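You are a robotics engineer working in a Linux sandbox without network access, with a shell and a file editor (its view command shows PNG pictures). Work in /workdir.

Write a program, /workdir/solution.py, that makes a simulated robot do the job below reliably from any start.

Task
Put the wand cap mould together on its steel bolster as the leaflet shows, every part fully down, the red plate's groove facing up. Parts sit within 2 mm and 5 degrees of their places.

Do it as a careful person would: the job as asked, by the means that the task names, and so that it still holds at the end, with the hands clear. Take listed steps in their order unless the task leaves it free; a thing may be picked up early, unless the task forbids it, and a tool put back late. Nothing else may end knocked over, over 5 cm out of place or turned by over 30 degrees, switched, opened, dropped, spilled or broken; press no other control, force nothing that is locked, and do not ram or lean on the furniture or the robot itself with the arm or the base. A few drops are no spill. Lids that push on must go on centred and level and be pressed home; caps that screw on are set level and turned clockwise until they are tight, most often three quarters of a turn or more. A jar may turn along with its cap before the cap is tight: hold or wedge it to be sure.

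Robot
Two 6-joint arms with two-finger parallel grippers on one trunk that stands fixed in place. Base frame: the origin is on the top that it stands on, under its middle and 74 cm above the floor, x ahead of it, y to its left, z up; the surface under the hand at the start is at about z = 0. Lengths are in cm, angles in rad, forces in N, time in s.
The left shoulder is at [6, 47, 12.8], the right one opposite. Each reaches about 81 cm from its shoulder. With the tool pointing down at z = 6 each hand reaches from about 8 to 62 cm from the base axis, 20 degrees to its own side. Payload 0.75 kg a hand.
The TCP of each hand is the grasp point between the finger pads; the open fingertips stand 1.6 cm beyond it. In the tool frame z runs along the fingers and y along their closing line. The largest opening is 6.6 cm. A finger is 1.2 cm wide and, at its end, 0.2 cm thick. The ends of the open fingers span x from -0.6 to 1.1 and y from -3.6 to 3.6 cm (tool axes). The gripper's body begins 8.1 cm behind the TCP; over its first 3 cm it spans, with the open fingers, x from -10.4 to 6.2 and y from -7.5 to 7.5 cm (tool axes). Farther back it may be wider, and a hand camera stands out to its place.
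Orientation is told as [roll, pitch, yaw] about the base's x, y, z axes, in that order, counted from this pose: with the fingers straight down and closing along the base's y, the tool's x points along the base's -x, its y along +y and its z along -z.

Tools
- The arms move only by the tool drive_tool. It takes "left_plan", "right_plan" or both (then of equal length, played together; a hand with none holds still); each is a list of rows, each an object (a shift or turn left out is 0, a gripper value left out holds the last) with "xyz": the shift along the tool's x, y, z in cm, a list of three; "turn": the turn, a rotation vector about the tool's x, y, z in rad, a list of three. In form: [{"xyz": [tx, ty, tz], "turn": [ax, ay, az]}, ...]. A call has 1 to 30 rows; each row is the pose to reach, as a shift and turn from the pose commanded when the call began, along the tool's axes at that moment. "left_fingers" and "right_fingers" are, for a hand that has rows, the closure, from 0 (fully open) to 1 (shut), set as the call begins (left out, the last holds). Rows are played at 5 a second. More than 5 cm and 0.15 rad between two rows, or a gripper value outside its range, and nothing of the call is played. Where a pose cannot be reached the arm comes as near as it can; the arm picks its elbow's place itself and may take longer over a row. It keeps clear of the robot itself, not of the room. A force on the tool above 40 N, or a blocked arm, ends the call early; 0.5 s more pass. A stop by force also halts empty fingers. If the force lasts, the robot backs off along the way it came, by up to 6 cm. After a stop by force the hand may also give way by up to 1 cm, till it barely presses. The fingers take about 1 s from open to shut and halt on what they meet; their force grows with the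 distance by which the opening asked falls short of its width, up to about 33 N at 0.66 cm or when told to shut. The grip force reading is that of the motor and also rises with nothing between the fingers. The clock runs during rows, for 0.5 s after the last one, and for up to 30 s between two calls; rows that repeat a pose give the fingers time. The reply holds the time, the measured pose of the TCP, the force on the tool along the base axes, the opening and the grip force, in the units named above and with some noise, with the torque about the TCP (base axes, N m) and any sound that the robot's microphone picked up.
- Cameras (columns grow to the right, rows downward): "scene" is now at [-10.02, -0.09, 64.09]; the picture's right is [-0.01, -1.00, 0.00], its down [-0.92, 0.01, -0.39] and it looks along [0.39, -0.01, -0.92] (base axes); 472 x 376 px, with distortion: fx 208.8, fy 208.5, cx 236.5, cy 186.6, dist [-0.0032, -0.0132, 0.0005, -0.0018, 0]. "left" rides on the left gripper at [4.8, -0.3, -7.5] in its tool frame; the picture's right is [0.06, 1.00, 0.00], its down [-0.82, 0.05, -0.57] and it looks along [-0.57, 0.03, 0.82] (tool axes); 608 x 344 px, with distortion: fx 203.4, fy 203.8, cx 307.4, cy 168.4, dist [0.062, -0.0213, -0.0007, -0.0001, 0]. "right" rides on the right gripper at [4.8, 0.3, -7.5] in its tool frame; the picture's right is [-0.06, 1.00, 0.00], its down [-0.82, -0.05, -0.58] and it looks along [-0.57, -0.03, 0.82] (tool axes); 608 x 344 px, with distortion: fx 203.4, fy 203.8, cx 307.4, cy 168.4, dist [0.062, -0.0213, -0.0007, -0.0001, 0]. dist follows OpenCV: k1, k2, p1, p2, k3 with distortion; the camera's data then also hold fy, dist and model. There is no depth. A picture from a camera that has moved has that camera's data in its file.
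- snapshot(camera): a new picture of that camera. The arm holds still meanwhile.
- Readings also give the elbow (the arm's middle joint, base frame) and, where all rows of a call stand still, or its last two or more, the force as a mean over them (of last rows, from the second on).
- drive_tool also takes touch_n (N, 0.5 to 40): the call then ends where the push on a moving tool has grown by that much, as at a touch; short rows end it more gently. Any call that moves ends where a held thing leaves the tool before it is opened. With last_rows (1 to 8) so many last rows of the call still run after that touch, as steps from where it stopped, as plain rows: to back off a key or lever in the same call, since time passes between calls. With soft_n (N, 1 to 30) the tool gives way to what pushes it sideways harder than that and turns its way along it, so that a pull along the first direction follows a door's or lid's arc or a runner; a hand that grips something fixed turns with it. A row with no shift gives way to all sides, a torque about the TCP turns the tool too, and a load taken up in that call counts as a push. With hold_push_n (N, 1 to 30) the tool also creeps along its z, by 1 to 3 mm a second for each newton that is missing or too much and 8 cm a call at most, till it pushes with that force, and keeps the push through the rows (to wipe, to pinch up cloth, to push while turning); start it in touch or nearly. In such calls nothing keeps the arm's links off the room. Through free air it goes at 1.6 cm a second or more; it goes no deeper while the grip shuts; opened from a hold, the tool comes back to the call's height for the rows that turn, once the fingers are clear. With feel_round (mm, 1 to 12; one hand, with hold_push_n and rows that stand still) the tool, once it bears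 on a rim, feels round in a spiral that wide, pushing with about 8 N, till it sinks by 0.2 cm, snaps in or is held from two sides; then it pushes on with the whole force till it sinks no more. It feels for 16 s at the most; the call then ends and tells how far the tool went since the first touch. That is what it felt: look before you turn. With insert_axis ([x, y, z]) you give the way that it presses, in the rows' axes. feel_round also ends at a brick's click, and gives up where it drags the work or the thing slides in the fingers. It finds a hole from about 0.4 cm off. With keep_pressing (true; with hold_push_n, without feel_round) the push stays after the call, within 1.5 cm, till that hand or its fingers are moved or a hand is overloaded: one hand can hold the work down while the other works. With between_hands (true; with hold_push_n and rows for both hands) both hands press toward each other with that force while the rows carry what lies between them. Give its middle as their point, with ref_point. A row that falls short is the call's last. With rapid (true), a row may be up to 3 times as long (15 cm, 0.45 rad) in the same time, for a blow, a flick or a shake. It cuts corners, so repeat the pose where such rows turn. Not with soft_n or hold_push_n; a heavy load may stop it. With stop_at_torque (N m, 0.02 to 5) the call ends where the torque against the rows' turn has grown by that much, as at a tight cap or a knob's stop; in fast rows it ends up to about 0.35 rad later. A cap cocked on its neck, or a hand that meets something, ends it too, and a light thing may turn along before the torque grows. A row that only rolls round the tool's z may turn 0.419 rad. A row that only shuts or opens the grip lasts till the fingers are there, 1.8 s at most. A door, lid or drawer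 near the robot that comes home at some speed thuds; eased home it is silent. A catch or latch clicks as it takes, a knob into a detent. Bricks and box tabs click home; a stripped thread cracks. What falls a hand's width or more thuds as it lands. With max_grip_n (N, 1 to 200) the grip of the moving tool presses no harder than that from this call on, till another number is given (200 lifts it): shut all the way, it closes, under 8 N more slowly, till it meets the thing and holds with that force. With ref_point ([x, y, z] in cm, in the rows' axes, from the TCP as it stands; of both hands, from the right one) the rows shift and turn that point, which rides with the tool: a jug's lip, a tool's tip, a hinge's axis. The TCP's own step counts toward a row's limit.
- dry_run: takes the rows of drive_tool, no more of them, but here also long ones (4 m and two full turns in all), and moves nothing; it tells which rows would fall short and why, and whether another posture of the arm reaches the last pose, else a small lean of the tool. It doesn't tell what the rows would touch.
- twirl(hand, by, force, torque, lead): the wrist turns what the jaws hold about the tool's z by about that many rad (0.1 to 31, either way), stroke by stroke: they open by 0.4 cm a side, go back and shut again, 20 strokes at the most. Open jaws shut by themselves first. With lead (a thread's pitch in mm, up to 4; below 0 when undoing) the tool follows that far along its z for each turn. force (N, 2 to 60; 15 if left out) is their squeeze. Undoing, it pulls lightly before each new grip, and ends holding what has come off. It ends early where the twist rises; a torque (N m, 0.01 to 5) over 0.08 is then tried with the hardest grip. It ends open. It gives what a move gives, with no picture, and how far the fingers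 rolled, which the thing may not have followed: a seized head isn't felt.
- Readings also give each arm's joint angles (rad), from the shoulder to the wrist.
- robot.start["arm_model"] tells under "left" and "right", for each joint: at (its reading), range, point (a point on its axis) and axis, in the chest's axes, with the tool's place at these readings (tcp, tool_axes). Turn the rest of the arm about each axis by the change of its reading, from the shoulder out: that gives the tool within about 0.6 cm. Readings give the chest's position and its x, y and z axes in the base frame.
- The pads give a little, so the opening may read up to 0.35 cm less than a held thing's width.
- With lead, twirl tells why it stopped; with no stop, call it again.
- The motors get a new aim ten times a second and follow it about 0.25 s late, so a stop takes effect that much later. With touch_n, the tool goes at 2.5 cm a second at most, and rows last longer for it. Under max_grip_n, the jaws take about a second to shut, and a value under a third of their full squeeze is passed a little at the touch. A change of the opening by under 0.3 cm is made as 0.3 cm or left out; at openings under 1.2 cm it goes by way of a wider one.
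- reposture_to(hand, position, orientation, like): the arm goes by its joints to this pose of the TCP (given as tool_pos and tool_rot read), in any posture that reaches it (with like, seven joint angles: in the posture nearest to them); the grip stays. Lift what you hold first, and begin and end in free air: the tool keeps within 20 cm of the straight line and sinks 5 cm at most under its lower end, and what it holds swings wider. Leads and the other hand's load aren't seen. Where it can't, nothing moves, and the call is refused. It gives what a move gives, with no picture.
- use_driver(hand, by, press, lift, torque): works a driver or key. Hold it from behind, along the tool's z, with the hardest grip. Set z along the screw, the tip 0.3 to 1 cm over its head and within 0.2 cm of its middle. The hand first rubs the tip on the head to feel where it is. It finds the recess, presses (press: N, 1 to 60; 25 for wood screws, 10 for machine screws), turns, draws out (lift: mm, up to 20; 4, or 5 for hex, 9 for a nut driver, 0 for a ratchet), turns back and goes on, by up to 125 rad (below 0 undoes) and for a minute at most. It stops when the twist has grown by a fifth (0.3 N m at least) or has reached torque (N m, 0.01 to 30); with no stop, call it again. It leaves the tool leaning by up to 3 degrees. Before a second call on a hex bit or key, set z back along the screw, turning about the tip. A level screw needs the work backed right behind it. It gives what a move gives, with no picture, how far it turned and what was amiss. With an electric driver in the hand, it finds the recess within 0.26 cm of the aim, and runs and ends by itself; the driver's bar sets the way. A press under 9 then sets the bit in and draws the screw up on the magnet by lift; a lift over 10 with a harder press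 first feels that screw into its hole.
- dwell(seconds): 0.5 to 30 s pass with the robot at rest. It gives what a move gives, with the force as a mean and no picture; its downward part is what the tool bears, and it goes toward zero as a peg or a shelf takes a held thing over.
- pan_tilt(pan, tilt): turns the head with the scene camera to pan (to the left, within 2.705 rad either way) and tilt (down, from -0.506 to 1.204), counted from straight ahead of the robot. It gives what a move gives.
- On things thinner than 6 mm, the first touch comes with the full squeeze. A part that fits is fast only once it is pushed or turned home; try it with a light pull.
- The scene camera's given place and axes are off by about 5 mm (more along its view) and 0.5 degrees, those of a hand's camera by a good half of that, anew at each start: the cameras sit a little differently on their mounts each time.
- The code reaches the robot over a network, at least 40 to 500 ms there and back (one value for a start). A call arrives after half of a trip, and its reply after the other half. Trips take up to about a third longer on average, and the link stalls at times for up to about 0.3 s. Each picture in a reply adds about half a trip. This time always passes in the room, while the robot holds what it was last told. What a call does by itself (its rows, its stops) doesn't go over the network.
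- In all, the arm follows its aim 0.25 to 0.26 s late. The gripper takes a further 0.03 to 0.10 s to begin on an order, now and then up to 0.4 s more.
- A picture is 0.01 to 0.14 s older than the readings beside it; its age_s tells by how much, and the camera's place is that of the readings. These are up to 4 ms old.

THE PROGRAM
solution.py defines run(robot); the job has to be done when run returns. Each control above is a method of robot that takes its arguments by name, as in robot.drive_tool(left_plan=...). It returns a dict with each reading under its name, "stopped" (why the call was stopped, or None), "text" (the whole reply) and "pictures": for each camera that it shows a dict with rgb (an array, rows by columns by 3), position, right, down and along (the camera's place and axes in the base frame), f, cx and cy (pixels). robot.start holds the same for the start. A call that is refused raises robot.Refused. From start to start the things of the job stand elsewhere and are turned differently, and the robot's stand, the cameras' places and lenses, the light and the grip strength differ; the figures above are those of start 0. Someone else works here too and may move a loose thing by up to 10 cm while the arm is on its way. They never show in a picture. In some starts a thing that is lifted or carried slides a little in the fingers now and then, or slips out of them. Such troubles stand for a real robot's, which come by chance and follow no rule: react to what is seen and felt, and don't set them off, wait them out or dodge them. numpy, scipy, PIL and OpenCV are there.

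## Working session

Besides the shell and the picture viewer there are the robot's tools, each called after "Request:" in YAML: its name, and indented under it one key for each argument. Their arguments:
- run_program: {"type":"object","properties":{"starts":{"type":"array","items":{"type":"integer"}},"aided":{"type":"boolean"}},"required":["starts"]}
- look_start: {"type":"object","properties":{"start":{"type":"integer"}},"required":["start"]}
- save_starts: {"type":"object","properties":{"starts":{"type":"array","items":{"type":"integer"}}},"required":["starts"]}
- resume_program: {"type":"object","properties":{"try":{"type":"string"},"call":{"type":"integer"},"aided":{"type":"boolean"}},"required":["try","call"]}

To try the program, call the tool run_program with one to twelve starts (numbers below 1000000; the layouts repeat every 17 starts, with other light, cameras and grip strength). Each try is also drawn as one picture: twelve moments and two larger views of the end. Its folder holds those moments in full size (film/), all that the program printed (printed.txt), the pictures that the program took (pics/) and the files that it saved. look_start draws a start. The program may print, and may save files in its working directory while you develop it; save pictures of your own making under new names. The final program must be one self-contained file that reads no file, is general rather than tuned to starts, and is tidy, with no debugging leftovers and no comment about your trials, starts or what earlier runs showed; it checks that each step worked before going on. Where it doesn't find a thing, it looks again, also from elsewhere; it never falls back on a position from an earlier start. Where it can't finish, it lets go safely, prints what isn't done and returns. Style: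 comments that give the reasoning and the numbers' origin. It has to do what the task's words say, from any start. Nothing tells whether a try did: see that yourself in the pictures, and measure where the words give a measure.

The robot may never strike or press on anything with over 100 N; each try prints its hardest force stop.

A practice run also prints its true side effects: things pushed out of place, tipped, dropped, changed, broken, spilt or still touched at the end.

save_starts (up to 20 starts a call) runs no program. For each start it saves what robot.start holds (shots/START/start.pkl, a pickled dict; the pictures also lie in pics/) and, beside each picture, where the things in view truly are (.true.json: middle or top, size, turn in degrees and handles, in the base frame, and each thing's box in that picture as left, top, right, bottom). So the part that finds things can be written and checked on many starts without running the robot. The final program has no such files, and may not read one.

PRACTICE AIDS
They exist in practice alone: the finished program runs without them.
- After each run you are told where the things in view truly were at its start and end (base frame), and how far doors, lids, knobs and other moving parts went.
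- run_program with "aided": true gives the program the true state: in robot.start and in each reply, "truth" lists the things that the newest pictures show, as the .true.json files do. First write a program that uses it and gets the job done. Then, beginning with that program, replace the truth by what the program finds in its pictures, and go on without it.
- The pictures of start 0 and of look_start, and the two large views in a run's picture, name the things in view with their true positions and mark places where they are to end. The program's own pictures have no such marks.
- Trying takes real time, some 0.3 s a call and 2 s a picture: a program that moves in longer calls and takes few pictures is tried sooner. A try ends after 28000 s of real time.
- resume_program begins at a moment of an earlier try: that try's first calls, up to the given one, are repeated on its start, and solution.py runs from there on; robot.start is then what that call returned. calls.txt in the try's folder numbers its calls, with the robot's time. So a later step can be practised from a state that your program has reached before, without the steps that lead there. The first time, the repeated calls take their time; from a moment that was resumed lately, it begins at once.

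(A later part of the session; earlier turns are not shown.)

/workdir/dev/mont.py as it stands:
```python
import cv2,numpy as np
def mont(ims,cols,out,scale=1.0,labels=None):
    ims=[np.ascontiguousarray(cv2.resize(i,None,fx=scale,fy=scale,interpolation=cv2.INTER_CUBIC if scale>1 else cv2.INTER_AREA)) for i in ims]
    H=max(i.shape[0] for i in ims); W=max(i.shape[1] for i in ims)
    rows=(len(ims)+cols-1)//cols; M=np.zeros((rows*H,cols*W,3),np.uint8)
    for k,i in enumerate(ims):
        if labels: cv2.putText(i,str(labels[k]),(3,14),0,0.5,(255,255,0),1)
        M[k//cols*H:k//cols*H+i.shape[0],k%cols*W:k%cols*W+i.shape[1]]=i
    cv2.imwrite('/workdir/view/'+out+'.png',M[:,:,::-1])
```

```bash
cd /workdir && cat src/p6_find.py
```

```text
# ----------------------------------------------------------------------------------------------
# Finding things
# ----------------------------------------------------------------------------------------------

MAT = np.array(list(itertools.product(np.arange(0, 57, 2.0), np.arange(-56, 57, 2.0), [1.8])))
SIGHT = 36          # farther off than this, a part is under 12 pixels wide in a hand camera
# The leaflet leans back on a stand, facing the robot; its origin is the middle of its lower edge.
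LEAFLET_LEAN = shift(z=0.8) @ turn('x', 59 * DEG) @ shift(y=14.85)
LEAFLET_STAND = Solid([(x, y, z) for x in (-21, 21) for y, z in ((0, 0), (19.2, 0), (19.2, 26.5), (11.6, 26.5))])


def nearness(point, radius):
    return np.exp(-0.5 * ((MAT[:, :2] - point[:2]) ** 2).sum(1) / radius ** 2)


def is_level(pose):
    return tilt_of(pose) < 1e-4


def loose_fit(shape, pose, play):
    """The stiffness for a part that rests about there, give or take play cm along the table."""
    about = inverse(pose) @ shift(*moved(pose, (0, 0, shape.height / 2)))
    if shape is RING or not shape.round:        # these may lean on something
        return spread([play, play, 0.3, 0.06, 0.06, 0.05], about)
    return spread([play, play, 0.12, 0.006, 0.006, 0.15], about)


class Finder(Planner):
    def __init__(self, robot):
        super().__init__(robot)
        self.robot = robot
        self.calibration = Calibration(self.arms)
        self.bolster, self.overview = None, None
        self.last_seen = None       # where a part was before it went missing

    def slabs(self):
        held = [arm.held for arm in self.arms]
        return [thing for thing in self.things if not thing.shape.round and thing not in held]

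    def missing(self):
        return [shape for shape in KIT if sum(thing.shape is shape for thing in self.things) < KIT[shape]]

    def lose(self, thing):
        self.things.remove(thing)
        self.calibration.forget(thing)
        self.last_seen = thing.middle()

    def survey(self):
        for arm in self.arms:
            arm.anchor()
        self.scan_table([LEAFLET, RACK, BOLSTER, RED, GOLD, BLUE, SILVER, BOARD], [0.8])
        self.bolster = next((thing for thing in self.things if thing.shape is BOLSTER), None)
        if self.bolster is None or not self.screens:
            raise Trouble('the bolster and the leaflet were not both found')
        for arm in self.arms[::-1]:
            self.calibrate(arm)
        self.find_missing()

    # The big things

    def scan_table(self, shapes, heights):
        """Finds big things with the scene camera, to about 2 cm; plates at about these heights.
        What it does not find, it looks for again with the head turned."""
        self.park()
        for pan in (0, 0.4, -0.4):
            if not shapes:
                break
            self.robot.pan_tilt(pan=pan, tilt=1.166)
            picture = self.robot.snapshot(camera='scene')['pictures']['scene']
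            note('scene')
            self.overview = View(picture, camera_pose(picture))
            shapes = [shape for shape in shapes if not self.scan_for(self.overview, shape, heights)]

    def scan_for(self, view, shape, heights):
        likeness = view.likeness(shape.tone)
        # What is known is not looked at again; the board shows only between the plates on it.
        known = [body for thing in self.slabs() if thing.shape is not BOARD for body in thing.bodies()]
        likeness[view.silhouette(known + self.screens)] = 0.5 * (shape is BOARD)
        attitudes = [LEAFLET_LEAN] if shape is LEAFLET else [shift(z=z) for z in (heights if shape.mass else [0])]
        yaws = np.arange(-120, -59, 2) if shape is LEAFLET else np.arange(-180, 180 if shape is RACK else 0, 3)
        score, pose = max((scan(view, shape, likeness, attitude, yaws * DEG) for attitude in attitudes), key=lambda found: found[0])
        note('scan', shape.name, score, pose)
        if score < 0.8:         # true matches score from 0.95 to 1.6
            return False
        pose = fit([view], shape, pose, spread([1, 1, 0.01, 0.001, 0.001, 0.05]), (), (2, 1.5, 1.5)).pose
        if shape is LEAFLET:
            self.screens = [(LEAFLET_STAND, pose @ inverse(LEAFLET_LEAN))]
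        else:
            self.things.append(Thing(shape, lying_at(*pose[:2, 3], pose[2, 3] * bool(shape.mass), yaw_of(pose)), sure=False))
        return True

    def sight(self, arm):
        """Takes a picture, measures the slabs in it, and calibrates the arm by those that lie level."""
        view = arm.look()
        for thing in sorted(self.slabs(), key=lambda t: t is not self.bolster):
            shape, others, count = thing.shape, self.bodies(thing), self.calibration.count(arm)
            stands_firm = shape in (BOLSTER, RACK) or thing.sure and is_level(thing.pose) and shape is not BOARD
            if not stands_firm and (count < 4 or thing.sure) or length((view.pose - thing.pose)[:3, 3]) > SIGHT:
                continue
            if len(view.edges(shape, thing.pose, others)) < 0.4 * len(shape.outline):
                continue
            # The first sighting may be 45 px off, by 6 degrees and 1 cm of the readings.
            rough = count < 3 or not thing.sure
            leans = (-7, 0, 7) if shape in KIT and not stands_firm else (0,)
            heights = (0,) if shape is BOARD else (-1, 0, 1)
            variants = [lying_at(0, 0, z, yaw * DEG) @ turn('y', lean * DEG)
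                        for z in heights for yaw in (-4, 0, 4) for lean in leans] if rough else [np.eye(4)]
            # Too little of the board's outline shows to tell its height and tilt, but it lies on the mat.
            stiffness = spread([2, 2, 0.1, 0.004, 0.004, 0.1] if shape is BOARD else [2, 2, 2, 0.1, 0.1, 0.1])
            found = search(view, shape, thing.pose, stiffness, others, 45 if count < 2 else 22 if rough else 14, variants)
            note('fit', 'cal', shape.name, found.pose, found.support, step_of(inverse(thing.pose) @ found.pose))
            if found.support > (0.7 if shape is BOARD else 0.85) and found.count > 70:
                thing.sure = True
                if stands_firm:
                    self.calibration.add(arm, view, thing, found)
                    self.calibration.solve()
                    view = arm.view_of(view.picture)
                else:
                    thing.pose = self.settled(found.pose)
        for thing in self.slabs():
            for x, y in view.pixels(moved(thing.pose, view.edges(thing.shape, thing.pose, self.bodies(thing))[:, :3])):
                cv2.circle(view.explained, (round(x), round(y)), 2, 1, -1)
        return view

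    @staticmethod
    def settled(pose):
        """A slab that seems to lie about level on the mat or on the board's rails does so exactly."""
        for z in (0, RAIL_TOP):
            if tilt_of(pose) < 2.5 * DEG and abs(pose[2, 3] - z) < 0.5:
                return lying_at(*pose[:2, 3], z, yaw_of(pose))
        return pose

    def calibrate(self, arm):
        """Seven views of the bolster, in postures as different as the job will need."""
        for (x, y, z), yaw, lean in [((-3, -3, 16), 0, -10), ((0, 0, 14), -45, -25), ((0, 0, 13), -80, -25), ((0, -5, 12), -75, -18),
                                     ((-5, -4, 14), 30, 0), ((-3, -10, 14), 80, 0), ((-9, -8, 15), 0, 5)]:
            tool = tool_at(self.bolster.pose[0, 3] + x, self.bolster.pose[1, 3] + y * arm.mirror, z, yaw * arm.mirror * DEG, lean * DEG)
            q = arm.angles_for(tool)
            if leeway(q) > 0.03 and self.room(arm, q, OPEN) > 3:
                self.travel(arm, tool)
                self.sight(arm)
        if self.calibration.count(arm) < 4:
            raise Trouble(f'the {arm.side} camera does not make out the bolster')

    # The small parts

    def sweep(self, worth):
        """Yields views of the mat.  worth tells for each point of MAT how much a look at it is
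        worth; it fades with each view that shows the point, so a second look comes from elsewhere."""
        stands, shown, bodies = [], [], self.bodies() + self.screens + ROBOT
        for arm, x, y, yaw in itertools.product(self.arms, (12, 21, 30, 39, 48), range(-54, 4, 8), (-90, -45, 0, 45, 90, 135)):
            tool = tool_at(x, y * arm.mirror, 17, yaw * arm.mirror * DEG, -22 * DEG)
            q = arm.angles_for(tool)
            if leeway(q) > 0.05 and q[2] > 0.8 and self.room(arm, q, OPEN) > 3:
                view = arm.preview(q)
                near = np.linalg.norm(MAT - view.pose[:3, 3], axis=1) < SIGHT - 3
                corners = MAT[near, None] + np.array([(-1, -1, 0), (1, -1, 4), (1, 1, 0), (-1, 1, 4)])
                near[near] = view.visible(corners.reshape(-1, 3), ()).reshape(-1, 4).all(1)
                near[near] = view.visible(MAT[near] + (0, 0, 1.5), bodies) if near.any() else False
                stands.append((arm, tool))
                shown.append(near)
        shown = np.array(shown, float)
        while (gains := shown @ worth).max() > 3:
            ways = np.array([length((arm.tool() - tool)[:3, 3]) + 10 * length((arm.tool() - tool)[:3, 0]) for arm, tool in stands])
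            busy = np.array([any(self.in_the_way(other) for other in self.arms if other is not arm) for arm, tool in stands])
            best = np.argmax(gains / (40 + ways + 120 * busy))
            arm, tool = stands[best]
            seen, shown[best] = shown[best] > 0, 0
            try:
                self.travel(arm, tool)
            except NoWay:
                continue
            worth[seen] *= 0.12
            yield self.sight(arm)

    def floor(self, shape, foot, upright):
        """The height on which a part stands whose lowest point is over foot."""
        top = 0.0
        for thing in self.slabs():
            x, y, _ = moved(inverse(thing.pose), foot)
            if thing.shape is RACK and upright and shape.radius < 1.1 and any(math.hypot(x - u, y - v) < 1.6 for u, v in POCKETS):
                return POCKET_FLOOR
            for solid in thing.shape.solids:
                if solid.distance(np.array([x, y, solid.middle[2]])) < 0:
                    top = max(top, moved(thing.pose, (x, y, solid.corners[:, 2].max()))[2])
        return top

    def resting(self, view, pixel, shape, attitude, foot):
        """The pose of a part that rests in this attitude with its middle at the pixel."""
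        middle, floor = moved(attitude, (0, 0, shape.height / 2))[2], RAIL_TOP
        for _ in range(2):
            floor = self.floor(shape, view.ground(pixel, floor + middle)[0] + foot, is_level(attitude))
        return shift(*view.ground(pixel, floor + middle)[0, :2], floor) @ attitude

    def guesses(self, view):
        """The missing parts that the view may show: at each knot of edges that has a part's tone,
        the best pose for each way in which the part can rest."""
        knots = view.knots()
        points = view.ground(knots, 1.5)
        known = view.silhouette([body for thing in self.things if thing.shape.round for body in thing.bodies()] + self.screens + ROBOT)
        knots = knots[(np.linalg.norm(points - view.pose[:3, 3], axis=1) < SIGHT) & ~known[knots[:, 1], knots[:, 0]]
                      & (np.abs(points[:, :2] - (28, 0)) < (34, 60)).all(1)]
        found = []
        for shape in (shape for shape in self.missing() if shape.round):
            like = cv2.dilate(cv2.blur(view.likeness(shape.tone), (3, 3)), np.ones((21, 21)))
            for knot, attitudes in itertools.product(knots[like[knots[:, 1], knots[:, 0]] > 0.25], shape.rests):
                best = 0.24, None, None
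                place = self.resting(view, knot, shape, *attitudes[0]) @ inverse(attitudes[0][0])
                for attitude in attitudes:
                    edges = view.edges(shape, place @ attitude[0], ())[::2]
                    if len(edges) > 12:
                        score, offset = view.best_shift(*view.trace(edges, place @ attitude[0]), 14)
                        best = max(best, (score, attitude, offset), key=lambda option: option[0])
                if best[1] is not None:
                    pose = self.resting(view, knot + best[2], shape, *best[1])
                    found.append((shape, search(view, shape, pose, loose_fit(shape, pose, 1), (), 3).pose))
        return found

    def merit(self, shape, pose, views, *but):
        """How well the views show such a part there, and the widest angle between those that have
        it in sight.  A true part gets about 1; holes, hoses and their plugs stay under 0.7."""
        racks = [thing for thing in self.things if thing.shape is RACK]     # its pockets show what stands in them
        others, total, ways = self.bodies(*but, *racks) + self.screens + ROBOT, np.zeros((2, 4)), []
        for view in views:
            if length((view.pose - pose)[:3, 3]) < SIGHT + 2:
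                share = view.agreement(shape, pose, others)
                total += share
                if share[1].sum() > 15:
                    ways.append(unit((view.pose - pose)[:3, 3]))
        parallax = math.acos(min([a @ b for a, b in itertools.combinations(ways, 2)] + [1]))
        return (total[0] / (total[1] + 4)).mean() / shape.plain, parallax

    def choose(self, guesses, album, worth, least_parallax):
        """Takes the best guesses that views from different sides bear out, asks for another view
        where one is lacking, and returns the guesses that are worth keeping."""
        rated = [(*self.merit(shape, pose, album), shape, pose) for shape, pose in guesses if shape in self.missing()]
        kept, claimed = [], []
        # Of rivals for one place the best one rules, and standing is likelier than lying.
        for merit, parallax, shape, pose in sorted(rated, key=lambda guess: 0.15 * math.sin(tilt_of(guess[3])) - guess[0]):
            thing, axis = Thing(shape, pose), moved(pose, np.outer((0.2, 0.5, 0.8), (0, 0, shape.height)))
            known = [body for other in self.things if other.shape.round for body in other.bodies()]
            if merit < 0.55 or shape not in self.missing() or clearance(axis, known) < 0.3:
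                continue
            note('guess', shape.name, pose, merit, parallax)
            kept.append((shape, pose))
            if merit > 0.7 and clearance(axis, claimed) > 0.3:
                claimed += thing.bodies()
                if parallax < least_parallax:
                    np.maximum(worth, 8 * nearness(thing.middle(), 1.5), out=worth)
                elif merit > 0.78:
                    self.things.append(thing)
        return kept

    def find_missing(self):
        """Sweeps the mat with the hand cameras till every part of the kit is known and measured,
        beginning where one went missing."""
        worth = np.ones(len(MAT)) + (0 if self.last_seen is None else 30 * nearness(self.last_seen, 7))
        plates = [shape for shape in self.missing() if not shape.round]
        if plates:
            self.scan_table(plates, [0.8, 3.5, 6.5])
        album, guesses = [], []
        for view in self.sweep(worth):
            album = album[-24:] + [view]
            guesses = self.choose(guesses + self.guesses(view), album, worth, 25 * DEG)
            doubtful = [thing for thing in self.things if thing.shape in KIT and not thing.sure]
            if not doubtful and not any(shape.round for shape in self.missing()):
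                return
            for thing in doubtful:
                np.maximum(worth, 0.5 * nearness(thing.middle(), 5), out=worth)
        self.choose(guesses, album, worth, 0)

    def free_spots(self, thing):
        """Places on the bare mat with room all round, in easy reach and near the thing."""
        bodies, spots = self.bodies(thing) + self.screens + ROBOT, []
        bare = cv2.erode(self.overview.likeness((0, 0, 0)), np.ones((11, 11)))       # free of hoses too
        for x, y in itertools.product(np.arange(13, 42, 2.0), np.arange(-48, 49, 2.0)):
            points = moved(shift(x, y), thing.shape.skin[::3])
            room = clearance(points, bodies)
            if room > 2 and self.overview.sample(bare, self.overview.pixels(points * (1, 1, 0))[None]).min() > 0.2:
                spots.append((0.03 * length(thing.pose[:2, 3] - (x, y)) - room + 0.1 * max(0, 19 - x), x, y))
        chosen = []
        for cost, x, y in sorted(spots):
            if all(math.hypot(x - u, y - v) > 5 for u, v in chosen):
                chosen.append((x, y))
        return chosen[:8]

    # Close looks

    def relocate(self, arm, thing):
        """Finds the thing again from close by; someone may have moved it meanwhile."""
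        view, shape, poses = arm.look(), thing.shape, [thing.pose]
        variants = [np.eye(4)] if shape is not RING else [
            turn(axis, angle * DEG) for axis, angle in (('x', 0), ('x', -8), ('x', 8), ('y', -8), ('y', 8))]
        # From afar its two ends may have been mixed up.
        if abs(thing.pose[2, 2]) < 0.5 or shape is SPRUE:
            other_way = turn('z' if abs(thing.pose[2, 2]) < 0.5 else 'x', math.pi)
            poses.append(shift(*thing.middle()) @ other_way @ shift(*-thing.middle()) @ thing.pose)
        fits, others = [], self.bodies(thing)
        for pose in poses:
            stiffness = loose_fit(shape, pose, 0.6)
            first = search(view, shape, pose, stiffness, others, 14, variants)
            # A highlight and a shadow beside it can pass for the outline, so fits from all round compete.
            fits.append(max([first] + [fit([view], shape, pose, stiffness, others, start=shift(x, y) @ first.pose)
                                       for x, y in ((0.5, 0), (0, 0.5), (-0.5, 0), (0, -0.5))], key=lambda f: f.support))
        found = fits[-1] if fits[-1].support > fits[0].support + 0.15 else fits[0]
        merit = max(found.support, self.merit(shape, found.pose, [view], thing)[0] if shape.round else 0)
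        note('fit', 'pre', shape.name, found.pose, found.support, step_of(inverse(thing.pose) @ found.pose), merit)
        if merit < 0.55:        # from so near, a part scores over 0.65 and an empty place under 0.45
            self.lose(thing)
            raise Trouble(f'the {shape.name} is not where it was')
        self.calibration.forget(thing)
        thing.pose = found.pose
        return view

    def see_grip(self, arm, view):
        """How the held thing sits in the fingers.  It seldom slides or swings there, so that is
        believed only if the picture matches it much better."""
        shape = arm.held.shape
        if not arm.holds():
            raise Trouble(f'the {shape.name} has slipped out of the fingers')
        pinch, expected, others = inverse(arm.grip) @ shift(*PINCH), arm.tool() @ arm.grip, self.bodies()
        found = search(view, shape, expected, spread([0.15, 0.04, 0.15, 0.01, 0.06 if shape is RING else 0.02, 0.01], pinch), others, 5)
        if found.support < 0.7:
            swings = [pinch @ shift(z=z) @ turn('y', angle * DEG) @ inverse(pinch) for angle in range(-24, 25, 6) for z in (-0.5, 0, 0.5)]
            slid = search(view, shape, expected, spread([0.5, 0.04, 0.5, 0.01, 0.25, 0.01], pinch), others, 12, swings)
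            note('fit', 'slid', shape.name, slid.pose, slid.support, step_of(inverse(expected @ pinch) @ slid.pose @ pinch))
            found = slid if slid.support > max(0.6, found.support + 0.2) else found
        note('fit', 'grip', shape.name, found.pose, found.support, step_of(inverse(expected @ pinch) @ found.pose @ pinch))
        return inverse(arm.tool()) @ found.pose
```

```bash
cd /workdir && sed -n 1,290p src/p7_job.py
```

```text
# ----------------------------------------------------------------------------------------------
# The job
# ----------------------------------------------------------------------------------------------

TRIES = 10          # for each step of the leaflet
PUSHES = 6          # for centring the top parts
CENTRED = 0.11      # the task's 0.2, less twice the error of measuring it


class Seat:
    """Where a part belongs on the bolster, and the heights of the rims that it must pass."""

    def __init__(self, shape, x, z, gates):
        self.shape, self.place = shape, shift(x, 0, z)
        self.thing = None                       # the part, once it is home
        self.gates = [gate - z for gate in gates]
        self.rise = self.gates[0] + 1.8         # the part takes its last look from this far above
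        self.wide = shape.width > 4             # the plates and the ring

    def is_home(self, sits):
        """A picture tells the height to about 3 mm.  A part that is caught rests on a rim 1.2 cm
        or more above its seat, or is cocked: a plate by 4 degrees or more, the ring by 16."""
        return length(sits[:2, 3]) < 0.35 and abs(sits[2, 3]) < 0.45 and tilt_of(sits) < (10 if self.shape.round else 2.5) * DEG

    def is_entered(self, sits):
        """Whether it has passed the last rim, so that a push takes it home."""
        return self.shape is BUSH or sits[2, 3] < self.gates[-1] - 0.6 and length(sits[:2, 3]) < 0.35 and tilt_of(sits) < 10 * DEG


def leaflet():
    """The steps in the leaflet's order.  The bolster's holes go down to 0.8, so the pillars
    end at 7.8 and the pins at 5.3; the plates' tops follow from their thicknesses."""
    return ([Seat(PILLAR, x, 0.8, [2.4]) for x in POSTS] + [Seat(PIN, x, 0.8, [2.4]) for x in CORES]
            + [Seat(GOLD, 0, 2.4, [7.8, 5.3]), Seat(SILVER, 0, 3.4, [7.8, 5.3])]
            + [Seat(BUSH, x, 3.4, [7.8, 5.6]) for x in POSTS]
            + [Seat(RED, 0, 5.6, [7.8]), Seat(BLUE, 0, 6.6, [7.8]), Seat(SPRUE, 0, 6.7, [8.0]), Seat(RING, 0, 8.0, [9.5])])


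def shows_groove(view, pose):
    """Whether the red plate's top has the runner: a line along its middle, which is a tenth or
    more darker than the faces beside it."""
    def brightness(y):
        points = moved(pose, line((-3.5, y, RED.height), (3.5, y, RED.height))[:, :3])
        return view.sample(view.log, view.pixels(points)[None])[0, :, 0]

    return min(np.median(brightness(y) - (brightness(y - 0.5) + brightness(y + 0.5)) / 2) for y in np.arange(-0.3, 0.31, 0.05)) < -0.04


class Job(Finder):
    def __init__(self, robot):
        super().__init__(robot)
        self.seats = leaflet()
        self.astray = math.inf      # how far the top parts were last measured to be off the middle

    def place_of(self, seat):
        return self.bolster.pose @ seat.place

    def filled(self):
        return [seat for seat in self.seats if seat.thing]

    def loose(self, shape):
        placed = [seat.thing for seat in self.seats]
        return [thing for thing in self.things if thing.shape is shape and thing not in placed]

    # Watching the mould

    def landmarks(self, view, carried):
        """The parts of the mould by which to find it in this view, and what may hide them.  The
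        plates hide most of the bolster, so the topmost one is fitted with it.  The top plate has
        2 mm of play, and the last parts sit on it: for them it counts alone."""
        seats = [seat for seat in self.filled() if not seat.shape.round][-1:]
        seats = [seat for seat in seats if len(view.edges(seat.shape, seat.thing.pose, self.bodies(seat.thing) + carried)) > 25]
        placed = [(seat.shape, seat.place) for seat in seats]
        if not seats or seats[0].shape is not BLUE:
            placed.append((BOLSTER, np.eye(4)))
        return Stack(placed), self.bodies(self.bolster, *(seat.thing for seat in seats)) + carried

    def see_mould(self, view, carried=()):
        """The mould's pose as this very picture has it, whatever error the calibration has left;
        None if it is plainly not there."""
        (stack, others), expected = self.landmarks(view, list(carried)), self.bolster.pose
        found = fit([view], stack, expected, spread([0.15, 0.15, 0.15, 0.005, 0.005, 0.006]), others)
        # It may have been nudged, or moved; only a clearly better match of many edges is believed.
        for play, reach, angles in (0.5, 12, [0]), (2, 45, range(-12, 13, 3)):
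            if found.support < 0.65 and found.count > 80:
                wide = search(view, stack, expected, spread([play, play, 0.1, 0.005, 0.005, 0.05 * play]), others,
                              reach, [turn('z', angle * DEG) for angle in angles])
                found = wide if wide.support > max(0.7, found.support + 0.2) and wide.count > 80 else found
        miss = step_of(inverse(expected) @ found.pose)
        note('fit', 'mould', 'bolster', found.pose, found.support, miss, found.count)
        if found.support < 0.55:
            return None if found.support < 0.4 and found.count > 80 else expected
        if found.count > 80 and (length(miss[:2]) > 0.5 or abs(miss[5]) > 1.5 * DEG):
            self.move_mould(found.pose)
        return found.pose

    def move_mould(self, pose):
        self.bolster.pose = lying_at(*pose[:2, 3], 0, yaw_of(pose))
        self.calibration.forget(self.bolster)
        for seat in self.filled():
            self.calibration.forget(seat.thing)
            seat.thing.pose = self.place_of(seat)

    def find_mould(self):
        """Looks for the mould with the scene camera, by its topmost slab."""
        shape, place = ([(BOLSTER, np.eye(4))] + [(seat.shape, seat.place) for seat in self.filled() if not seat.shape.round])[-1]
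        mould, known = [self.bolster] + [seat.thing for seat in self.filled()], self.things
        self.park()
        self.things = [thing for thing in known if thing not in mould]
        self.scan_table([shape], [place[2, 3]])
        found, self.things, self.bolster.sure = [thing.pose for thing in self.things if thing not in known], known, True
        # That camera is good to 2 cm.  The mould looks the same when turned by half a turn.
        if found and length((found[0] - self.bolster.pose)[:2, 3]) > 2:
            self.move_mould(max((found[0], found[0] @ turn('z', math.pi)), key=lambda T: T[:3, 0] @ self.bolster.pose[:3, 0]))

    def see_seat(self, views, seat, thing):
        """How the part sits at its seat, as its pose there; None if it is not to be seen."""
        shape, goal = seat.shape, self.place_of(seat)
        # The plate in which a bush lies flush must not be taken to hide it.
        others = [(solid, shift(z=-0.2) @ pose) for solid, pose in self.bodies(thing)]
        likenesses = [view.likeness(shape.tone) for view in views]

        def colour(pose):
            face = moved(pose, shape.face)
            seen = np.concatenate([view.sample(likeness, view.pixels(face)[None])[0, view.visible(face, others)]
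                                   for view, likeness in zip(views, likenesses)])
            return seen.mean() if len(seen) else 0.0

        if shape is BUSH:       # sunk in, it has no edges of its own: what counts is how high its brass reaches
            heights = np.arange(0, seat.gates[-1] + 0.4, 0.3)
            colours = np.array([colour(goal @ shift(z=z)) for z in heights])
            note('fit', 'seat', shape.name, goal, colours.max(), np.zeros(6), colours)
            return shift(z=heights[colours > 0.7 * colours.max()].max()) if colours.max() > 0.1 else None
        # One picture cannot tell a shift from a rise, so it is only asked about the seat's own axis.
        play, lean, reaches = (0.1, 0.05, (4, 3, 2, 1.5)) if len(views) == 1 else (0.5, 0.3, (8, 5, 3, 2, 1.5))
        leans = [np.eye(4)] + [turn(axis, angle * DEG) for axis in ('xy' if shape is RING else 'y' * (not shape.round))
                               for angle in ((-16, 16) if shape.round else (-4, 4))]
        fits = [fit(views, shape, goal, spread([play, play, 2, lean, lean, 0.2 * play]), others, reaches, goal @ shift(z=z) @ start)
                for z in np.arange(0, seat.gates[0] + 0.7, 0.4) for start in leans]
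        found = max(fits, key=lambda f: f.support * min(1, f.count / 30))
        note('fit', 'seat', shape.name, found.pose, found.support, step_of(inverse(goal) @ found.pose), colour(found.pose))
        return inverse(goal) @ found.pose if found.support > 0.55 and found.count > 20 and colour(found.pose) > 0.03 else None

    def look_round(self, seat):
        """Yields views of the seat from up to three sides, each put right by the mould that it
        shows.  Wide parts are first looked at from both ends."""
        arm, top, seen = max(self.arms, key=self.in_the_way), moved(self.place_of(seat), (0, 0, seat.shape.height)), False
        across = self.bolster.pose[:2, 1] * -np.sign(self.bolster.pose[0, 1])
        along = across[::-1] * (arm.mirror, -arm.mirror)
        around = np.vstack([moved(self.bolster.pose, BOLSTER.outer)] + [top] * 12)
        for bearing in (along, -along, across) if seat.wide else (across, -across, along):
            self.travel(arm, self.vantage(arm, top, 19 if seat.wide else 14, 33 * DEG, bearing, around))
            view = arm.look()
            mould = self.see_mould(view)
            if mould is not None:
                view.shift_by(self.bolster.pose @ inverse(mould))
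                seen = True
                yield view
        if not seen:
            self.bolster.sure = False
            raise Trouble('the mould is not where it was')

    def inspect(self, seat, thing):
        """How the part sits at its seat, or None.  It takes more views while it does not seem home."""
        views = []
        for view in self.look_round(seat):
            views.append(view)
            sits = self.see_seat(views, seat, thing)
            if sits is not None and seat.is_home(sits) and len(views) > seat.wide:
                break
        return sits

    def check(self, seat):
        """Sees whether a part that was last known to be at the seat is home, and presses it down if
        need be.  Else the part is noted as it stands, or as missing."""
        near = [thing for thing in self.loose(seat.shape) if length((thing.pose - self.place_of(seat))[:2, 3]) < 3]
        if not near and seat.shape in self.missing() and self.last_seen is not None:
            if length((self.last_seen - self.place_of(seat)[:3, 3])[:2]) < 3:       # it may have fallen in
                near, self.last_seen = [Thing(seat.shape, self.place_of(seat))], None
                self.things += near
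        if not near:
            return
        thing = near[0]
        for spare in (2, 1, 0):
            sits = self.inspect(seat, thing)
            if sits is None:
                return self.lose(thing)
            if seat.is_home(sits):
                seat.thing, thing.pose = thing, self.place_of(seat)
                return
            thing.pose = self.place_of(seat) @ sits
            if not spare or not seat.is_entered(sits):
                return
            self.press(max(self.arms, key=self.in_the_way), seat, thing)

    def offsets(self, views, seats):
        """How far these seated parts lie off their places, along the base's x and y, to about 0.4 mm.
        The errors of the cameras are solved for along with them, by the bolster."""
        parts = [(seat.thing, seat.place) for seat in seats] + [(self.bolster, np.eye(4))]
        play, errors = np.array([0.3, 0.3, 0.03]), [0.2] * 3 + [0.005] * 3
        H = np.diag(np.concatenate([errors] * len(views) + [play] * len(seats) + [0.001 * play]) ** -2)
        g, first = np.zeros(len(H)), 6 * len(views)
        for (k, view), (n, (part, place)) in itertools.product(enumerate(views), enumerate(parts)):
            found = fit([view], Stack([(part.shape, place)]), self.bolster.pose, spread(errors), self.bodies(part))
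            J = np.eye(6, len(H), 6 * k)
            J[[0, 1, 5], first + 3 * n + np.arange(3)] = 1
            H += J.T @ found.information @ J
            g += J.T @ (found.information + spread(errors)) @ step_of(inverse(self.bolster.pose) @ found.pose)
        return np.linalg.solve(H, g)[first:-3].reshape(-1, 3)[:, :2] @ self.bolster.pose[:2, :2].T

    # Picking up

    def pick(self, thing, goal, rise):
        """Lifts the thing in a grip by which it can be put at the goal, and returns the arm that holds it."""
        shape = thing.shape
        for _ in range(4):
            plan = self.transfer(thing, goal, rise)
            if plan is None:
                raise Trouble(f'no grip takes the {shape.name} where it has to go')
            (arm, hold), planned = plan, thing.pose
            note('plan', shape.name, arm.side, planned, hold)
            self.travel(arm, shift(z=HOVER) @ planned @ hold)
            view = self.relocate(arm, thing)
            # A round part's turn about its own axis means nothing.
            change = step_of(inverse(planned) @ thing.pose)
            if length(change * (1, 1, 1, 8, 8, 8 * (not shape.round))) < 0.7:
                break
        if shape is RED and not shows_groove(view, thing.pose):
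            raise Trouble('the red plate shows no groove on top')
        arm.set_fingers(opening_for(shape))
        self.reach_down(arm, thing.pose @ hold)
        before = thing.pose
        self.relocate(arm, thing)
        if tilt_of(inverse(before) @ thing.pose) > 20 * DEG:
            raise Trouble(f'the {shape.name} does not lie as it seemed to')
        if length((thing.pose - before)[:2, 3]) > 0.15:
            arm.move(shift(z=0.8) @ arm.tool(), 0.4)
            self.reach_down(arm, thing.pose @ hold)
        arm.set_fingers(0)
        note('shut', shape.name, arm.opening)
        if abs(arm.opening + 0.1 - shape.width) > 0.3:
            arm.set_fingers(opening_for(shape))
            self.lose(thing)
            raise Trouble(f'the fingers did not close on the {shape.name}')
        arm.take(thing)
        arm.load = shape.mass
        arm.move(shift(z=3.5) @ arm.tool(), 0.5, free=False)
        if not arm.holds():
            raise Trouble(f'the {shape.name} has slipped out of the fingers')
        return arm

    def reach_down(self, arm, tool):
        """Brings the open hand down to its grip, in ever shorter steps that keep it in line."""
        if arm.tool()[2, 3] - tool[2, 3] > 2.8:
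            arm.move(shift(z=2.2) @ tool)
        for _ in range(10):
            miss = (arm.tool() - tool)[:3, 3]
            if miss[2] < 0.1 and length(miss[:2]) < 0.08:
                break
            arm.step_down(shift(z=max(0, miss[2] - np.clip(0.5 * miss[2], 0.25, 0.7))) @ tool)
        note('reached', miss)

    # Putting down

    def lower(self, arm, grip, goal, gates, end):
        """Lowers the frame that sits at grip in the tool toward the goal, till it is at most end
        above it or does not get on.  Before each gate it waits till it is in line.  Returns the
        height that is left."""
        waits, stalls, wanted, before, bias, firmness = 0, 0, None, math.inf, np.zeros(2), arm.firmness()
        for _ in range(50):
            miss = (arm.tool() @ grip - goal)[:3, 3]
            height, astray = miss[2], length(miss[:2])
            behind = 0 if wanted is None else height - wanted
            stalls, before = (stalls + 1) * (behind > 0.2 and height > before - 0.05), height
            note('lower', miss, behind)
            # 8 N beyond the part's weight slide it down a chamfer, but seldom swing it in the fingers.
            if height < end or behind > max(0.2, (8 + 10 * arm.load) / firmness):
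                break
            gap = min([height - gate for gate in gates if height > gate - 0.4], default=height - end + 0.5)
            step = np.clip(0.5 * (gap - 0.2), min(0.3, 7 / firmness), 0.9)
            if 0.05 < gap < 0.55 and astray > 0.08 and waits < 4:
                step, waits = 0.04, waits + 1
            free = height - step > max(gates) - 0.1 and stalls < 2
            if not free:
                bias = np.clip(bias - 0.4 * miss[:2], -0.25, 0.25)
            wanted = height - step if free or wanted is None else min(height, wanted) - step
            arm.step_down(shift(*bias, wanted) @ goal @ inverse(grip), free)
        return height
```

```bash
cd /workdir && sed -n 290,560p src/p7_job.py
```

```text
        return height

    def let_go(self, arm, pose):
        """Opens the fingers and lifts them off the thing, which is then taken to be at pose."""
        thing, tool = arm.held, arm.tool()
        arm.held, arm.grip, arm.load, thing.pose = None, None, 0.0, pose
        arm.follow([arm.q + (0, 0.001, 0, 0, 0, 0)], free=False)        # takes the push off
        arm.set_fingers(min(OPEN, thing.shape.width + 0.9))
        self.lift_clear(arm, tool)

    def lift_clear(self, arm, tool):
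        """Lifts the hand straight up from the given pose, with what it holds, above all that stands
        near it.  Only there does an empty hand open wide."""
        low = moved(tool, PINCH) if arm.held is None else (tool @ arm.grip)[:3, 3]
        bodies = [moved(pose, solid.corners) for solid, pose in self.bodies()]
        top = max([P[:, 2].max() for P in bodies if length(P.mean(0)[:2] - low[:2]) < 8], default=0)
        if low[2] < top + 2.5:
            arm.move(shift(z=max(3.0, top + 2.5 - low[2])) @ tool, 0.6, free=arm.held is None)
        if arm.held is None and arm.opening < OPEN - 0.1:
            arm.set_fingers(OPEN)

    def lookout(self, arm, hover):
        """A tool pose beside the hover over a seat.  From there the camera sees a held plate beside
        the mould, and a small part against the bare mat, where no hole can be taken for it."""
        options, bodies = [], self.bodies() + self.screens + ROBOT
        for along, across in itertools.product((0, -5, 5), (-10.5, -8, 8, 10.5)):
            tool = shift(*self.bolster.pose[:3, :3] @ (along, across, 0.7)) @ hover
            q = arm.angles_for(tool)
            if leeway(q) > 0.02 and clearance(self.hand_points(arm, q, arm.opening, arm.grip, arm.held.shape), bodies) > 1.5:
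                view, carried = arm.preview(q), arm.carried(q)
                stack, others = self.landmarks(view, carried)
                clutter = view.silhouette(bodies)[view.silhouette(carried)].mean()
                shown = min(150, len(view.edges(stack, self.bolster.pose, others)))
                way = math.hypot(along, across) + 0.3 * length((tool - arm.tool())[:2, 3])
                options.append((0.04 * way + (4 * clutter - shown / 400 if arm.held.shape.round else clutter - shown / 50), tool))
        return min(options, key=lambda option: option[0])[1] if options else hover

    def aim_at(self, arm, view):
        """The mould's pose in a picture that is taken past the held part."""
        mould = self.see_mould(view, arm.carried())
        if mould is None:
            self.bolster.sure = False
            raise Trouble('the mould is not where it was')
        return mould

    def insert(self, arm, seat):
        """Brings the held part over its seat and lowers it in.  After two misses it tries beside."""
        shape, thing, gates, up = seat.shape, arm.held, seat.gates, shift(z=seat.rise)
        for offset in [(0, 0), (0, 0), (0.13, 0), (-0.13, 0), (0, 0.13), (0, -0.13)]:
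            put = self.puts(arm, thing, arm.grip, self.place_of(seat), seat.rise, 0.0)
            if put is None:
                break
            place = inverse(self.bolster.pose) @ put[1]
            self.travel(arm, self.lookout(arm, up @ put[1] @ inverse(arm.grip)))
            view = arm.look()
            arm.grip = self.see_grip(arm, view)
            mould = self.aim_at(arm, view)
            self.travel(arm, up @ mould @ place @ inverse(arm.grip))
            if shape.round:         # unlike a plate, it leaves the mould in sight from here
                mould = self.aim_at(arm, arm.look())
            goal = shift(*offset) @ mould @ place
            tips = moved(goal @ inverse(arm.grip), FINGER_TIP[:2])[:, 2].min()
            end = max(0.1, goal[2, 3] + shape.sunk + 0.3 - tips)
            height = self.lower(arm, arm.grip, goal, gates, end)
            # The hand also gets down if a caught part swings away in the fingers.
            sits = inverse(goal) @ arm.tool() @ self.see_grip(arm, arm.look())
            note('lowered', shape.name, height, end, gates, sits)
            if height < max(gates[-1] - 0.9, end + 0.3) and tilt_of(sits) < (7 if seat.wide else 15) * DEG:
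                self.let_go(arm, self.place_of(seat))
                if shape is BUSH:       # it is too light to settle by itself between pillar and plate
                    self.press(arm, seat, thing)
                return
            arm.move(up @ goal @ inverse(arm.grip), 0.5, free=False)
        self.set_aside(arm)
        raise Trouble(f'the {shape.name} did not go in, and was put down to be gripped anew')

    def press(self, arm, seat, thing):
        """Presses the part home with the fingertips: astride the pillar on a bush, astride the
        middle on the ring or on a plate's higher end, and shut on the top of the others."""
        shape, options = seat.shape, []
        opening = 1.4 if shape is BUSH else 3.4 * seat.wide
        x = 0 if shape.round else 5.3 * np.sign((inverse(self.place_of(seat)) @ thing.pose)[2, 0] + 1e-6)
        goal, proud = self.place_of(seat) @ shift(x, 0, shape.height), moved(thing.pose, (x, 0, shape.height))[2]
        for around, lean in itertools.product(range(0, 360, 15 if shape.round else 180), (-4, -14, 8, -25, 20)):
            tips = moved(tool_at(0, 0, 0, 0, lean * DEG), FINGER_TIP[:2])
            corner = np.average(FINGER_TIP[:2], axis=0, weights=np.exp(-tips[:, 2] / 0.1)) * (1, 0, 1)
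            hold = tool_at(0, 0, 0, around * DEG, lean * DEG) @ shift(*-corner)
            cost = self.reach_cost(arm, thing, shift(z=0.4) @ goal @ hold, opening + 0.6, 4.0)
            if cost is not None:
                options.append((cost + abs(lean) / 30 + 0.3 * np.abs(arm.angles_for(goal @ hold) - arm.q).max(), hold))
        if not options:
            raise Trouble(f'the hand cannot get at the {shape.name} to press it')
        hold = min(options, key=lambda option: option[0])[1]
        gate = max(proud, 7.8 * (shape is BUSH)) - goal[2, 3]
        self.travel(arm, shift(z=gate + 2) @ goal @ hold)
        mould = self.see_mould(arm.look())
        goal = goal if mould is None else mould @ inverse(self.bolster.pose) @ goal
        arm.set_fingers(opening)
        height = self.lower(arm, inverse(hold), goal, [gate], -0.6)
        note('pressed', shape.name, height, arm.opening)
        thing.pose = self.place_of(seat)
        self.lift_clear(arm, goal @ hold)

    def centre(self):
        """Pins and pillars keep the lower plates within 0.16 of the middle.  But the plays of the top
        plate, the sprue bush and the ring add up to more than the task allows.  So the plate and the
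        ring are measured, and the ring is pushed back: ever farther, while the plate does not follow."""
        top, ring = self.seats[-3], self.seats[-1]
        for pushes in range(PUSHES + 1):
            plate_off, ring_off = self.offsets(list(itertools.islice(self.look_round(ring), 2)), [top, ring])
            note('offset', 'ring', np.r_[ring_off, plate_off])
            self.astray = max(length(plate_off), length(ring_off))
            if self.astray < CENTRED + 0.01 * pushes or pushes == PUSHES:
                return
            drag = 0.5 * (1 + pushes) if length(plate_off) > CENTRED else 0.3
            self.push(ring.thing, -ring_off - drag * plate_off)
            ring.thing.pose = self.place_of(ring)

    def push(self, ring, way):
        """Moves the seated ring by that much.  The joints stick and jump by as much, so the hand
        stands still, a little beyond the goal, and one closing finger does the pushing."""
        distance, heading, options = min(length(way), 0.55), unit(way), []
        for arm, side, lean in itertools.product(self.arms, (-90, 90), (8, -4, 20, -15)):
            hold = hand_hold(RING, math.atan2(way[1], way[0]) + side * DEG, lean * DEG)
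            hold = shift(*heading * min(distance + 0.25, 0.6), 0.15) @ hold
            cost = self.reach_cost(arm, ring, shift(*ring.pose[:3, 3]) @ hold, OPEN, HOVER)
            if cost is not None:
                options.append((cost + abs(lean - 8) / 40 - 0.3 * self.in_the_way(arm), arm, hold))
        if not options:
            raise Trouble('the hand cannot get at the ring to centre it')
        arm, hold = min(options, key=lambda option: option[0])[1:]
        self.travel(arm, shift(*ring.pose[:3, 3] + (0, 0, HOVER)) @ hold)
        self.relocate(arm, ring)
        self.reach_down(arm, shift(*ring.pose[:3, 3]) @ hold)
        self.relocate(arm, ring)
        tool = arm.tool()
        beyond = (moved(tool, PINCH) - moved(ring.pose, (0, 0, RING.height)))[:2] @ heading - distance
        arm.set_fingers(RING.width + 2 * max(beyond, 0))
        note('pushed', way, beyond, arm.opening, (arm.tool() - tool)[:3, 3])
        arm.set_fingers(OPEN)
        self.lift_clear(arm, tool)

    def set_down(self, arm, goal):
        put = self.puts(arm, arm.held, arm.grip, goal, HOVER, 0.0)
        if put is None:
            raise Trouble(f'the {arm.held.shape.name} cannot be set down as it is held')
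        self.travel(arm, shift(z=HOVER) @ put[1] @ inverse(arm.grip))
        arm.grip = self.see_grip(arm, arm.look())
        self.lower(arm, arm.grip, put[1], [0.0], -0.4)
        self.let_go(arm, put[1])

    def rests_for(self, thing):
        """Poses in which the thing can be left on the mat: upright first, then lying."""
        shape, spots = thing.shape, self.free_spots(thing)
        yield from (shift(x, y) for x, y in spots)
        if shape.round and shape is not RING:
            for (x, y), (attitude, foot) in itertools.product(spots[:4], shape.rests[1][::len(shape.rests[1]) // 8]):
                yield shift(x, y) @ attitude

    def set_aside(self, arm):
        """Puts the held thing on a free place of the mat."""
        for goal in self.rests_for(arm.held):
            if self.puts(arm, arm.held, arm.grip, goal, HOVER):
                return self.set_down(arm, goal)
        raise Trouble(f'there is no place to put the {arm.held.shape.name} down')

    def make_handy(self, thing):
        """Moves a part that cannot go straight to its seat: onto its foot if a grip allows that,
        else to a place where it lies so that one does."""
        for goal in self.rests_for(thing):
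            if not self.transfer(thing, goal, HOVER):
                continue
            before, thing.pose = thing.pose, goal
            helps = is_level(goal) or self.transfer(thing, shift(*goal[:2, 3]), HOVER)
            thing.pose = before
            if helps:
                return self.set_down(self.pick(thing, goal, HOVER), goal)
        # Something may have been seen wrongly, so all that lies loose round it is looked for anew.
        near = [other for shape in KIT for other in self.loose(shape) if length(other.middle() - thing.middle()) < 10]
        for other in sorted(near, key=lambda other: other is thing):
            self.lose(other)
        raise Trouble(f'the {thing.shape.name} cannot be gripped as it lies')

    # The steps

    def fetch(self, seat):
        """Picks up a part for the seat, and returns the arm that holds it."""
        if self.last_seen is not None or not self.loose(seat.shape):
            self.find_missing()
            self.last_seen = None
        if not self.loose(seat.shape):
            raise Trouble(f'no {seat.shape.name} is to be found')
        thing = min(self.loose(seat.shape), key=lambda t: length((t.pose - self.place_of(seat))[:2, 3]))
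        for _ in range(2):
            if tilt_of(thing.pose) > 50 * DEG or not self.transfer(thing, self.place_of(seat), seat.rise):
                self.make_handy(thing)
        return self.pick(thing, self.place_of(seat), seat.rise)

    def recover(self):
        """Takes the hands out of a trouble, and finds out what they still hold."""
        for arm in filter(self.in_the_way, self.arms):
            thing = arm.held
            if thing:
                arm.set_fingers(0)
            if thing and not arm.holds():
                self.let_go(arm, arm.tool() @ arm.grip)
                self.lose(thing)
            else:
                self.lift_clear(arm, arm.tool())
            arm.anchor()
        if not self.bolster.sure:
            self.find_mould()

    def mount(self, seat):
        """Does one step of the leaflet, and says whether it is done."""
        troubled = False
        for spare in range(TRIES, -1, -1):
            try:
                if troubled:
                    self.recover()
                seat.thing, troubled = None, False
                arm = next((arm for arm in self.arms if arm.held), None)
                if arm is None:
                    self.check(seat)
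                if seat.thing and seat.shape is RING:
                    self.centre()
                if seat.thing or not spare:
                    break
                self.insert(arm or self.fetch(seat), seat)
            except (Trouble, self.robot.Refused) as trouble:
                troubled = True
                note('trouble', str(trouble))
                print(f'{seat.shape.name}: {trouble}')
        return seat.thing is not None

    def finish(self):
        """Leaves nothing in the hands, and takes them clear of the table."""
        self.recover()
        for arm in self.arms:
            if arm.held:
                try:
                    self.set_aside(arm)
                except Trouble:
                    pose = arm.tool() @ arm.grip
                    self.lower(arm, arm.grip, shift(z=-pose[2, 3]) @ pose, [0.0], -0.4)
                    self.let_go(arm, arm.tool() @ arm.grip)
        self.park()

    def run(self):
        try:
            self.survey()
            all(self.mount(seat) for seat in self.seats)
            self.finish()
        except (Trouble, self.robot.Refused) as trouble:
            print(f'Stopped: {trouble}')
        undone = [seat.shape.name for seat in self.seats if not seat.thing] or ['centring the top parts'] * (self.astray > 0.2)
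        print('Not done: ' + ', '.join(undone) if undone else 'The mould is assembled.')


def run(robot):
    Job(robot).run()
```

```bash
cd /workdir && ls && ls dev && cat dev/lib.py dev/show.py dev/rec.py dev/ed.py dev/tr.py && ls tries 2>/dev/null | tail -30
```

```text
dev
pics
runs
shots
solution.py
src
start0
view
aid.py
an1.py
an10.py
an11.py
an12.py
an13.py
an14.py
an15.py
an16.py
an17.py
an18.py
an19.py
an2.py
an20.py
an21.py
an22.py
an23.py
an24.py
an25.py
an26.py
an27.py
an28.py
an29.py
an3.py
an30.py
an31.py
an32.py
an33.py
an34.py
an35.py
an36.py
an37.py
an38.py
an39.py
an4.py
an40.py
an41.py
an42.py
an43.py
an44.py
an45.py
an46.py
an47.py
an5.py
an6.py
an7.py
an8.py
an9.py
base.py
build.py
ds.py
ed.py
exp_push.py
lib.py
mock.py
mont.py
odd.py
rec.py
show.py
tr.py
vis0.py
x3.py
x4.py
x5.py
x6.py
x7.py
import glob,pickle,sys,os,time
sys.path.insert(0,'/workdir/dev')
for _f in sorted(glob.glob('/workdir/src/p*.py')): exec(compile(open(_f).read(),_f,'exec'))
from mont import mont
np.set_printoptions(linewidth=200,suppress=True,precision=3)
def note(*a): pass
def canvas(v,k=2): return cv2.resize(v.rgb,None,fx=k,fy=k,interpolation=cv2.INTER_CUBIC)
def dots(im,v,P,col=(255,0,0),k=2,r=0):
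    for x,y in (v.pixels(P)+0.5)*k-0.5:
        if 0<=x<im.shape[1]-1 and 0<=y<im.shape[0]-1:
            if r: cv2.circle(im,(int(round(x)),int(round(y))),r,col,-1)
            else: im[int(round(y)),int(round(x))]=col
    return im
def crop(im,c,w,h=None):
    h=h or w; x,y=int(c[0]),int(c[1]); p=np.pad(im,((h,h),(w,w),(0,0))); x=np.clip(x,0,im.shape[1]); y=np.clip(y,0,im.shape[0])
    return p[y+h-h//2:y+h+h//2,x+w-w//2:x+w+w//2].copy()
def toolof(r,h): return frame(Rotation.from_euler('xyz',r[h+'_tool_rot']).as_matrix()@np.diag([-1,1,-1]),r[h+'_tool_pos'])
def load(run):
    d=[x for x in glob.glob(f'/workdir/runs/{run}*')][0] if not run.startswith('/') else run
    return pickle.load(open(d+'/log.pkl','rb'))
class _Rb: pass
def views(log,notes):
    "index in log -> View with calibration as at that time"
    rb=_Rb(); rb.start=log[0][2]; arms={h:Arm(rb,h) for h in('left','right')}; out={}
    for n in notes:
        if n[1]=='look':
            _,_,h,q,ld,op,err,mount=n[:8]; a=arms[h]; a.q,a.load,a.opening,a.errors,a.mount=q,ld,op,err,mount
            v=View(log[n[0]][2]['pictures'][h],a.camera(q,ld)[0],finger_bodies(a.tool(),op)); v.tool=a.tool(); v.side=h; v.opening=op; v.truth=log[n[0]][2].get('truth'); out[n[0]]=v
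    return out
SH={s.name:s for s in(BOLSTER,GOLD,SILVER,RED,BLUE,RACK,BOARD,PIN,PILLAR,BUSH,SPRUE,RING)}
def scene_of(log,notes):
    i=[n[0] for n in notes if n[1]=='scene'][0]; p=log[i][2]['pictures']['scene']; return View(p,camera_pose(p))
def truth_of(log,upto=10**9):
    tr={}
    for k,a,r in log[:upto]:
        for t in r.get('truth') or (): tr.setdefault((t['name'],tuple(t['centre'])),t)
    return list(tr.values())
def scatter(sets,xr,yr,title,W=360,H=300):
    im=np.full((H,W,3),255,np.uint8)
    for t in np.linspace(0,1,6):
        cv2.line(im,(int(t*(W-1)),0),(int(t*(W-1)),H),(225,225,225)); cv2.line(im,(0,int((1-t)*(H-1))),(W,int((1-t)*(H-1))),(225,225,225))
        cv2.putText(im,'%.2g'%(xr[0]+t*(xr[1]-xr[0])),(int(t*(W-30)),H-3),0,0.33,(0,120,0)); cv2.putText(im,'%.2g'%(yr[0]+t*(yr[1]-yr[0])),(0,int((1-t)*(H-22))+10),0,0.33,(0,120,0))
    for xs,ys,col in sets:
        for x,y in zip(xs,ys): cv2.circle(im,(int((x-xr[0])/(xr[1]-xr[0])*W),int((1-(y-yr[0])/(yr[1]-yr[0]))*H)),2,col,-1)
    cv2.putText(im,title,(60,12),0,0.45,(0,0,0)); cv2.rectangle(im,(0,0),(W-1,H-1),(0,0,0)); return im
# python dev/show.py RUN [from to] : prints notes ; python dev/show.py RUN pics i j k : overlays
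exec(open('/workdir/dev/lib.py').read())
log,notes=load(sys.argv[1]); args=sys.argv[2:]
def fmt(x):
    if isinstance(x,np.ndarray):
        if x.shape==(4,4): return '@'+str(x[:3,3].round(2))+'t%.0f'%(tilt_of(x)/DEG)
        if x.shape==(6,): return str(np.r_[x[:3],x[3:]/DEG].round(2))
        return str(x.round(2))
    if isinstance(x,(float,np.floating)): return '%.2f'%x
    return str(x)
if args and args[0] in('pics','full'):
    V=views(log,notes); ims=[]; lab=[]
    for i in map(int,args[1:]):
        i=max(k for k in V if k<=i); v=V[i]; k=2 if args[0]=='full' else 3; im=canvas(v,k); c=None
        for n in notes:
            if n[1]=='fit' and i<=n[0]<min([j for j in V if j>i],default=1e9):
                sh=SH[n[3]]; e=v.edges(sh,n[4],[]); dots(im,v,moved(n[4],e[:,:3]),(255,0,0),k,1 if k==3 else 0)
                if c is None or n[2]!='mould': c=v.pixels(moved(n[4],(0,0,sh.height/2)))*k
        ims.append(im if args[0]=='full' else crop(im,c if c is not None else (912,560),520,420)); lab.append(str(i))
    mont(ims,1 if args[0]=='full' and len(ims)<2 else 2 if args[0]=='full' else 3,'a',1 if args[0]!='full' or len(ims)<2 else 0.66,lab)
else:
    a,b=(int(args[0]),int(args[1])) if len(args)>1 else (0,1e9)
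    skip=set(('look','follow')+tuple(x[1:] for x in args[2:] if x[0]=='-'))
    for n in notes:
        if a<=n[0]<=b and n[1] not in skip and not(n[1]=='fit' and n[2] in skip): print(' '.join(fmt(x) for x in n))
    for i,(k,ar,r) in enumerate(log):
        if a<=i<=b and (r.get('stopped') or 'refused' in r or any('short' in x or 'out of reach' in x for x in r)): print(i,k,{x:r[x] for x in r if x in('stopped','refused') or 'short' in x or 'reach' in x})


# ---- development harness (not part of the final program) ----
import pickle as _pk, time as _tm, traceback as _tb
class _Rec:
    def __init__(s, r):
        s._r = r; s.start = r.start; s.Refused = r.Refused; s.log = [('start', None, r.start)]
    def __getattr__(s, k):
        f = getattr(s._r, k)
        def g(**a):
            try:
                out = f(**a)
            except s.Refused as e:
                s.log.append((k, a, {'refused': str(e)})); raise
            s.log.append((k, a, out)); return out
        return g
_notes = []
_rec = None
def note(*a):
    _notes.append((len(_rec.log) - 1 if _rec else -1,) + a)
_run = run
def run(robot):
    global _rec
    _rec = _Rec(robot); t = _tm.time()
    try:
        _run(_rec)
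    except Exception:
        print(_tb.format_exc()[-900:])
    finally:
        _pk.dump((_rec.log, _notes), open('log.pkl', 'wb')); print('real %.0f s, cpu %.0f s' % (_tm.time() - t, _tm.process_time()))
def edit(p,*pairs):
    s=open(p).read()
    for a,b in pairs:
        if isinstance(a,tuple):
            i=s.index(a[0]); j=s.index(a[1],i) if a[1] else len(s); s=s[:i]+b+s[j:]
        else:
            assert s.count(a)==1,(p,a,s.count(a)); s=s.replace(a,b)
    open(p,'w').write(s)
exec(open('/workdir/dev/lib.py').read())
log,notes=load(sys.argv[1])
for i in map(int,sys.argv[2:]):
    i=max(k for k in range(min(i,len(log)-1)+1) if log[k][2].get('truth'))
    print(i,'; '.join('%s %s y%s t%s'%(t['name'][:12],t['centre'],t.get('yaw'),t.get('tilt')) for t in log[i][2]['truth']))
```

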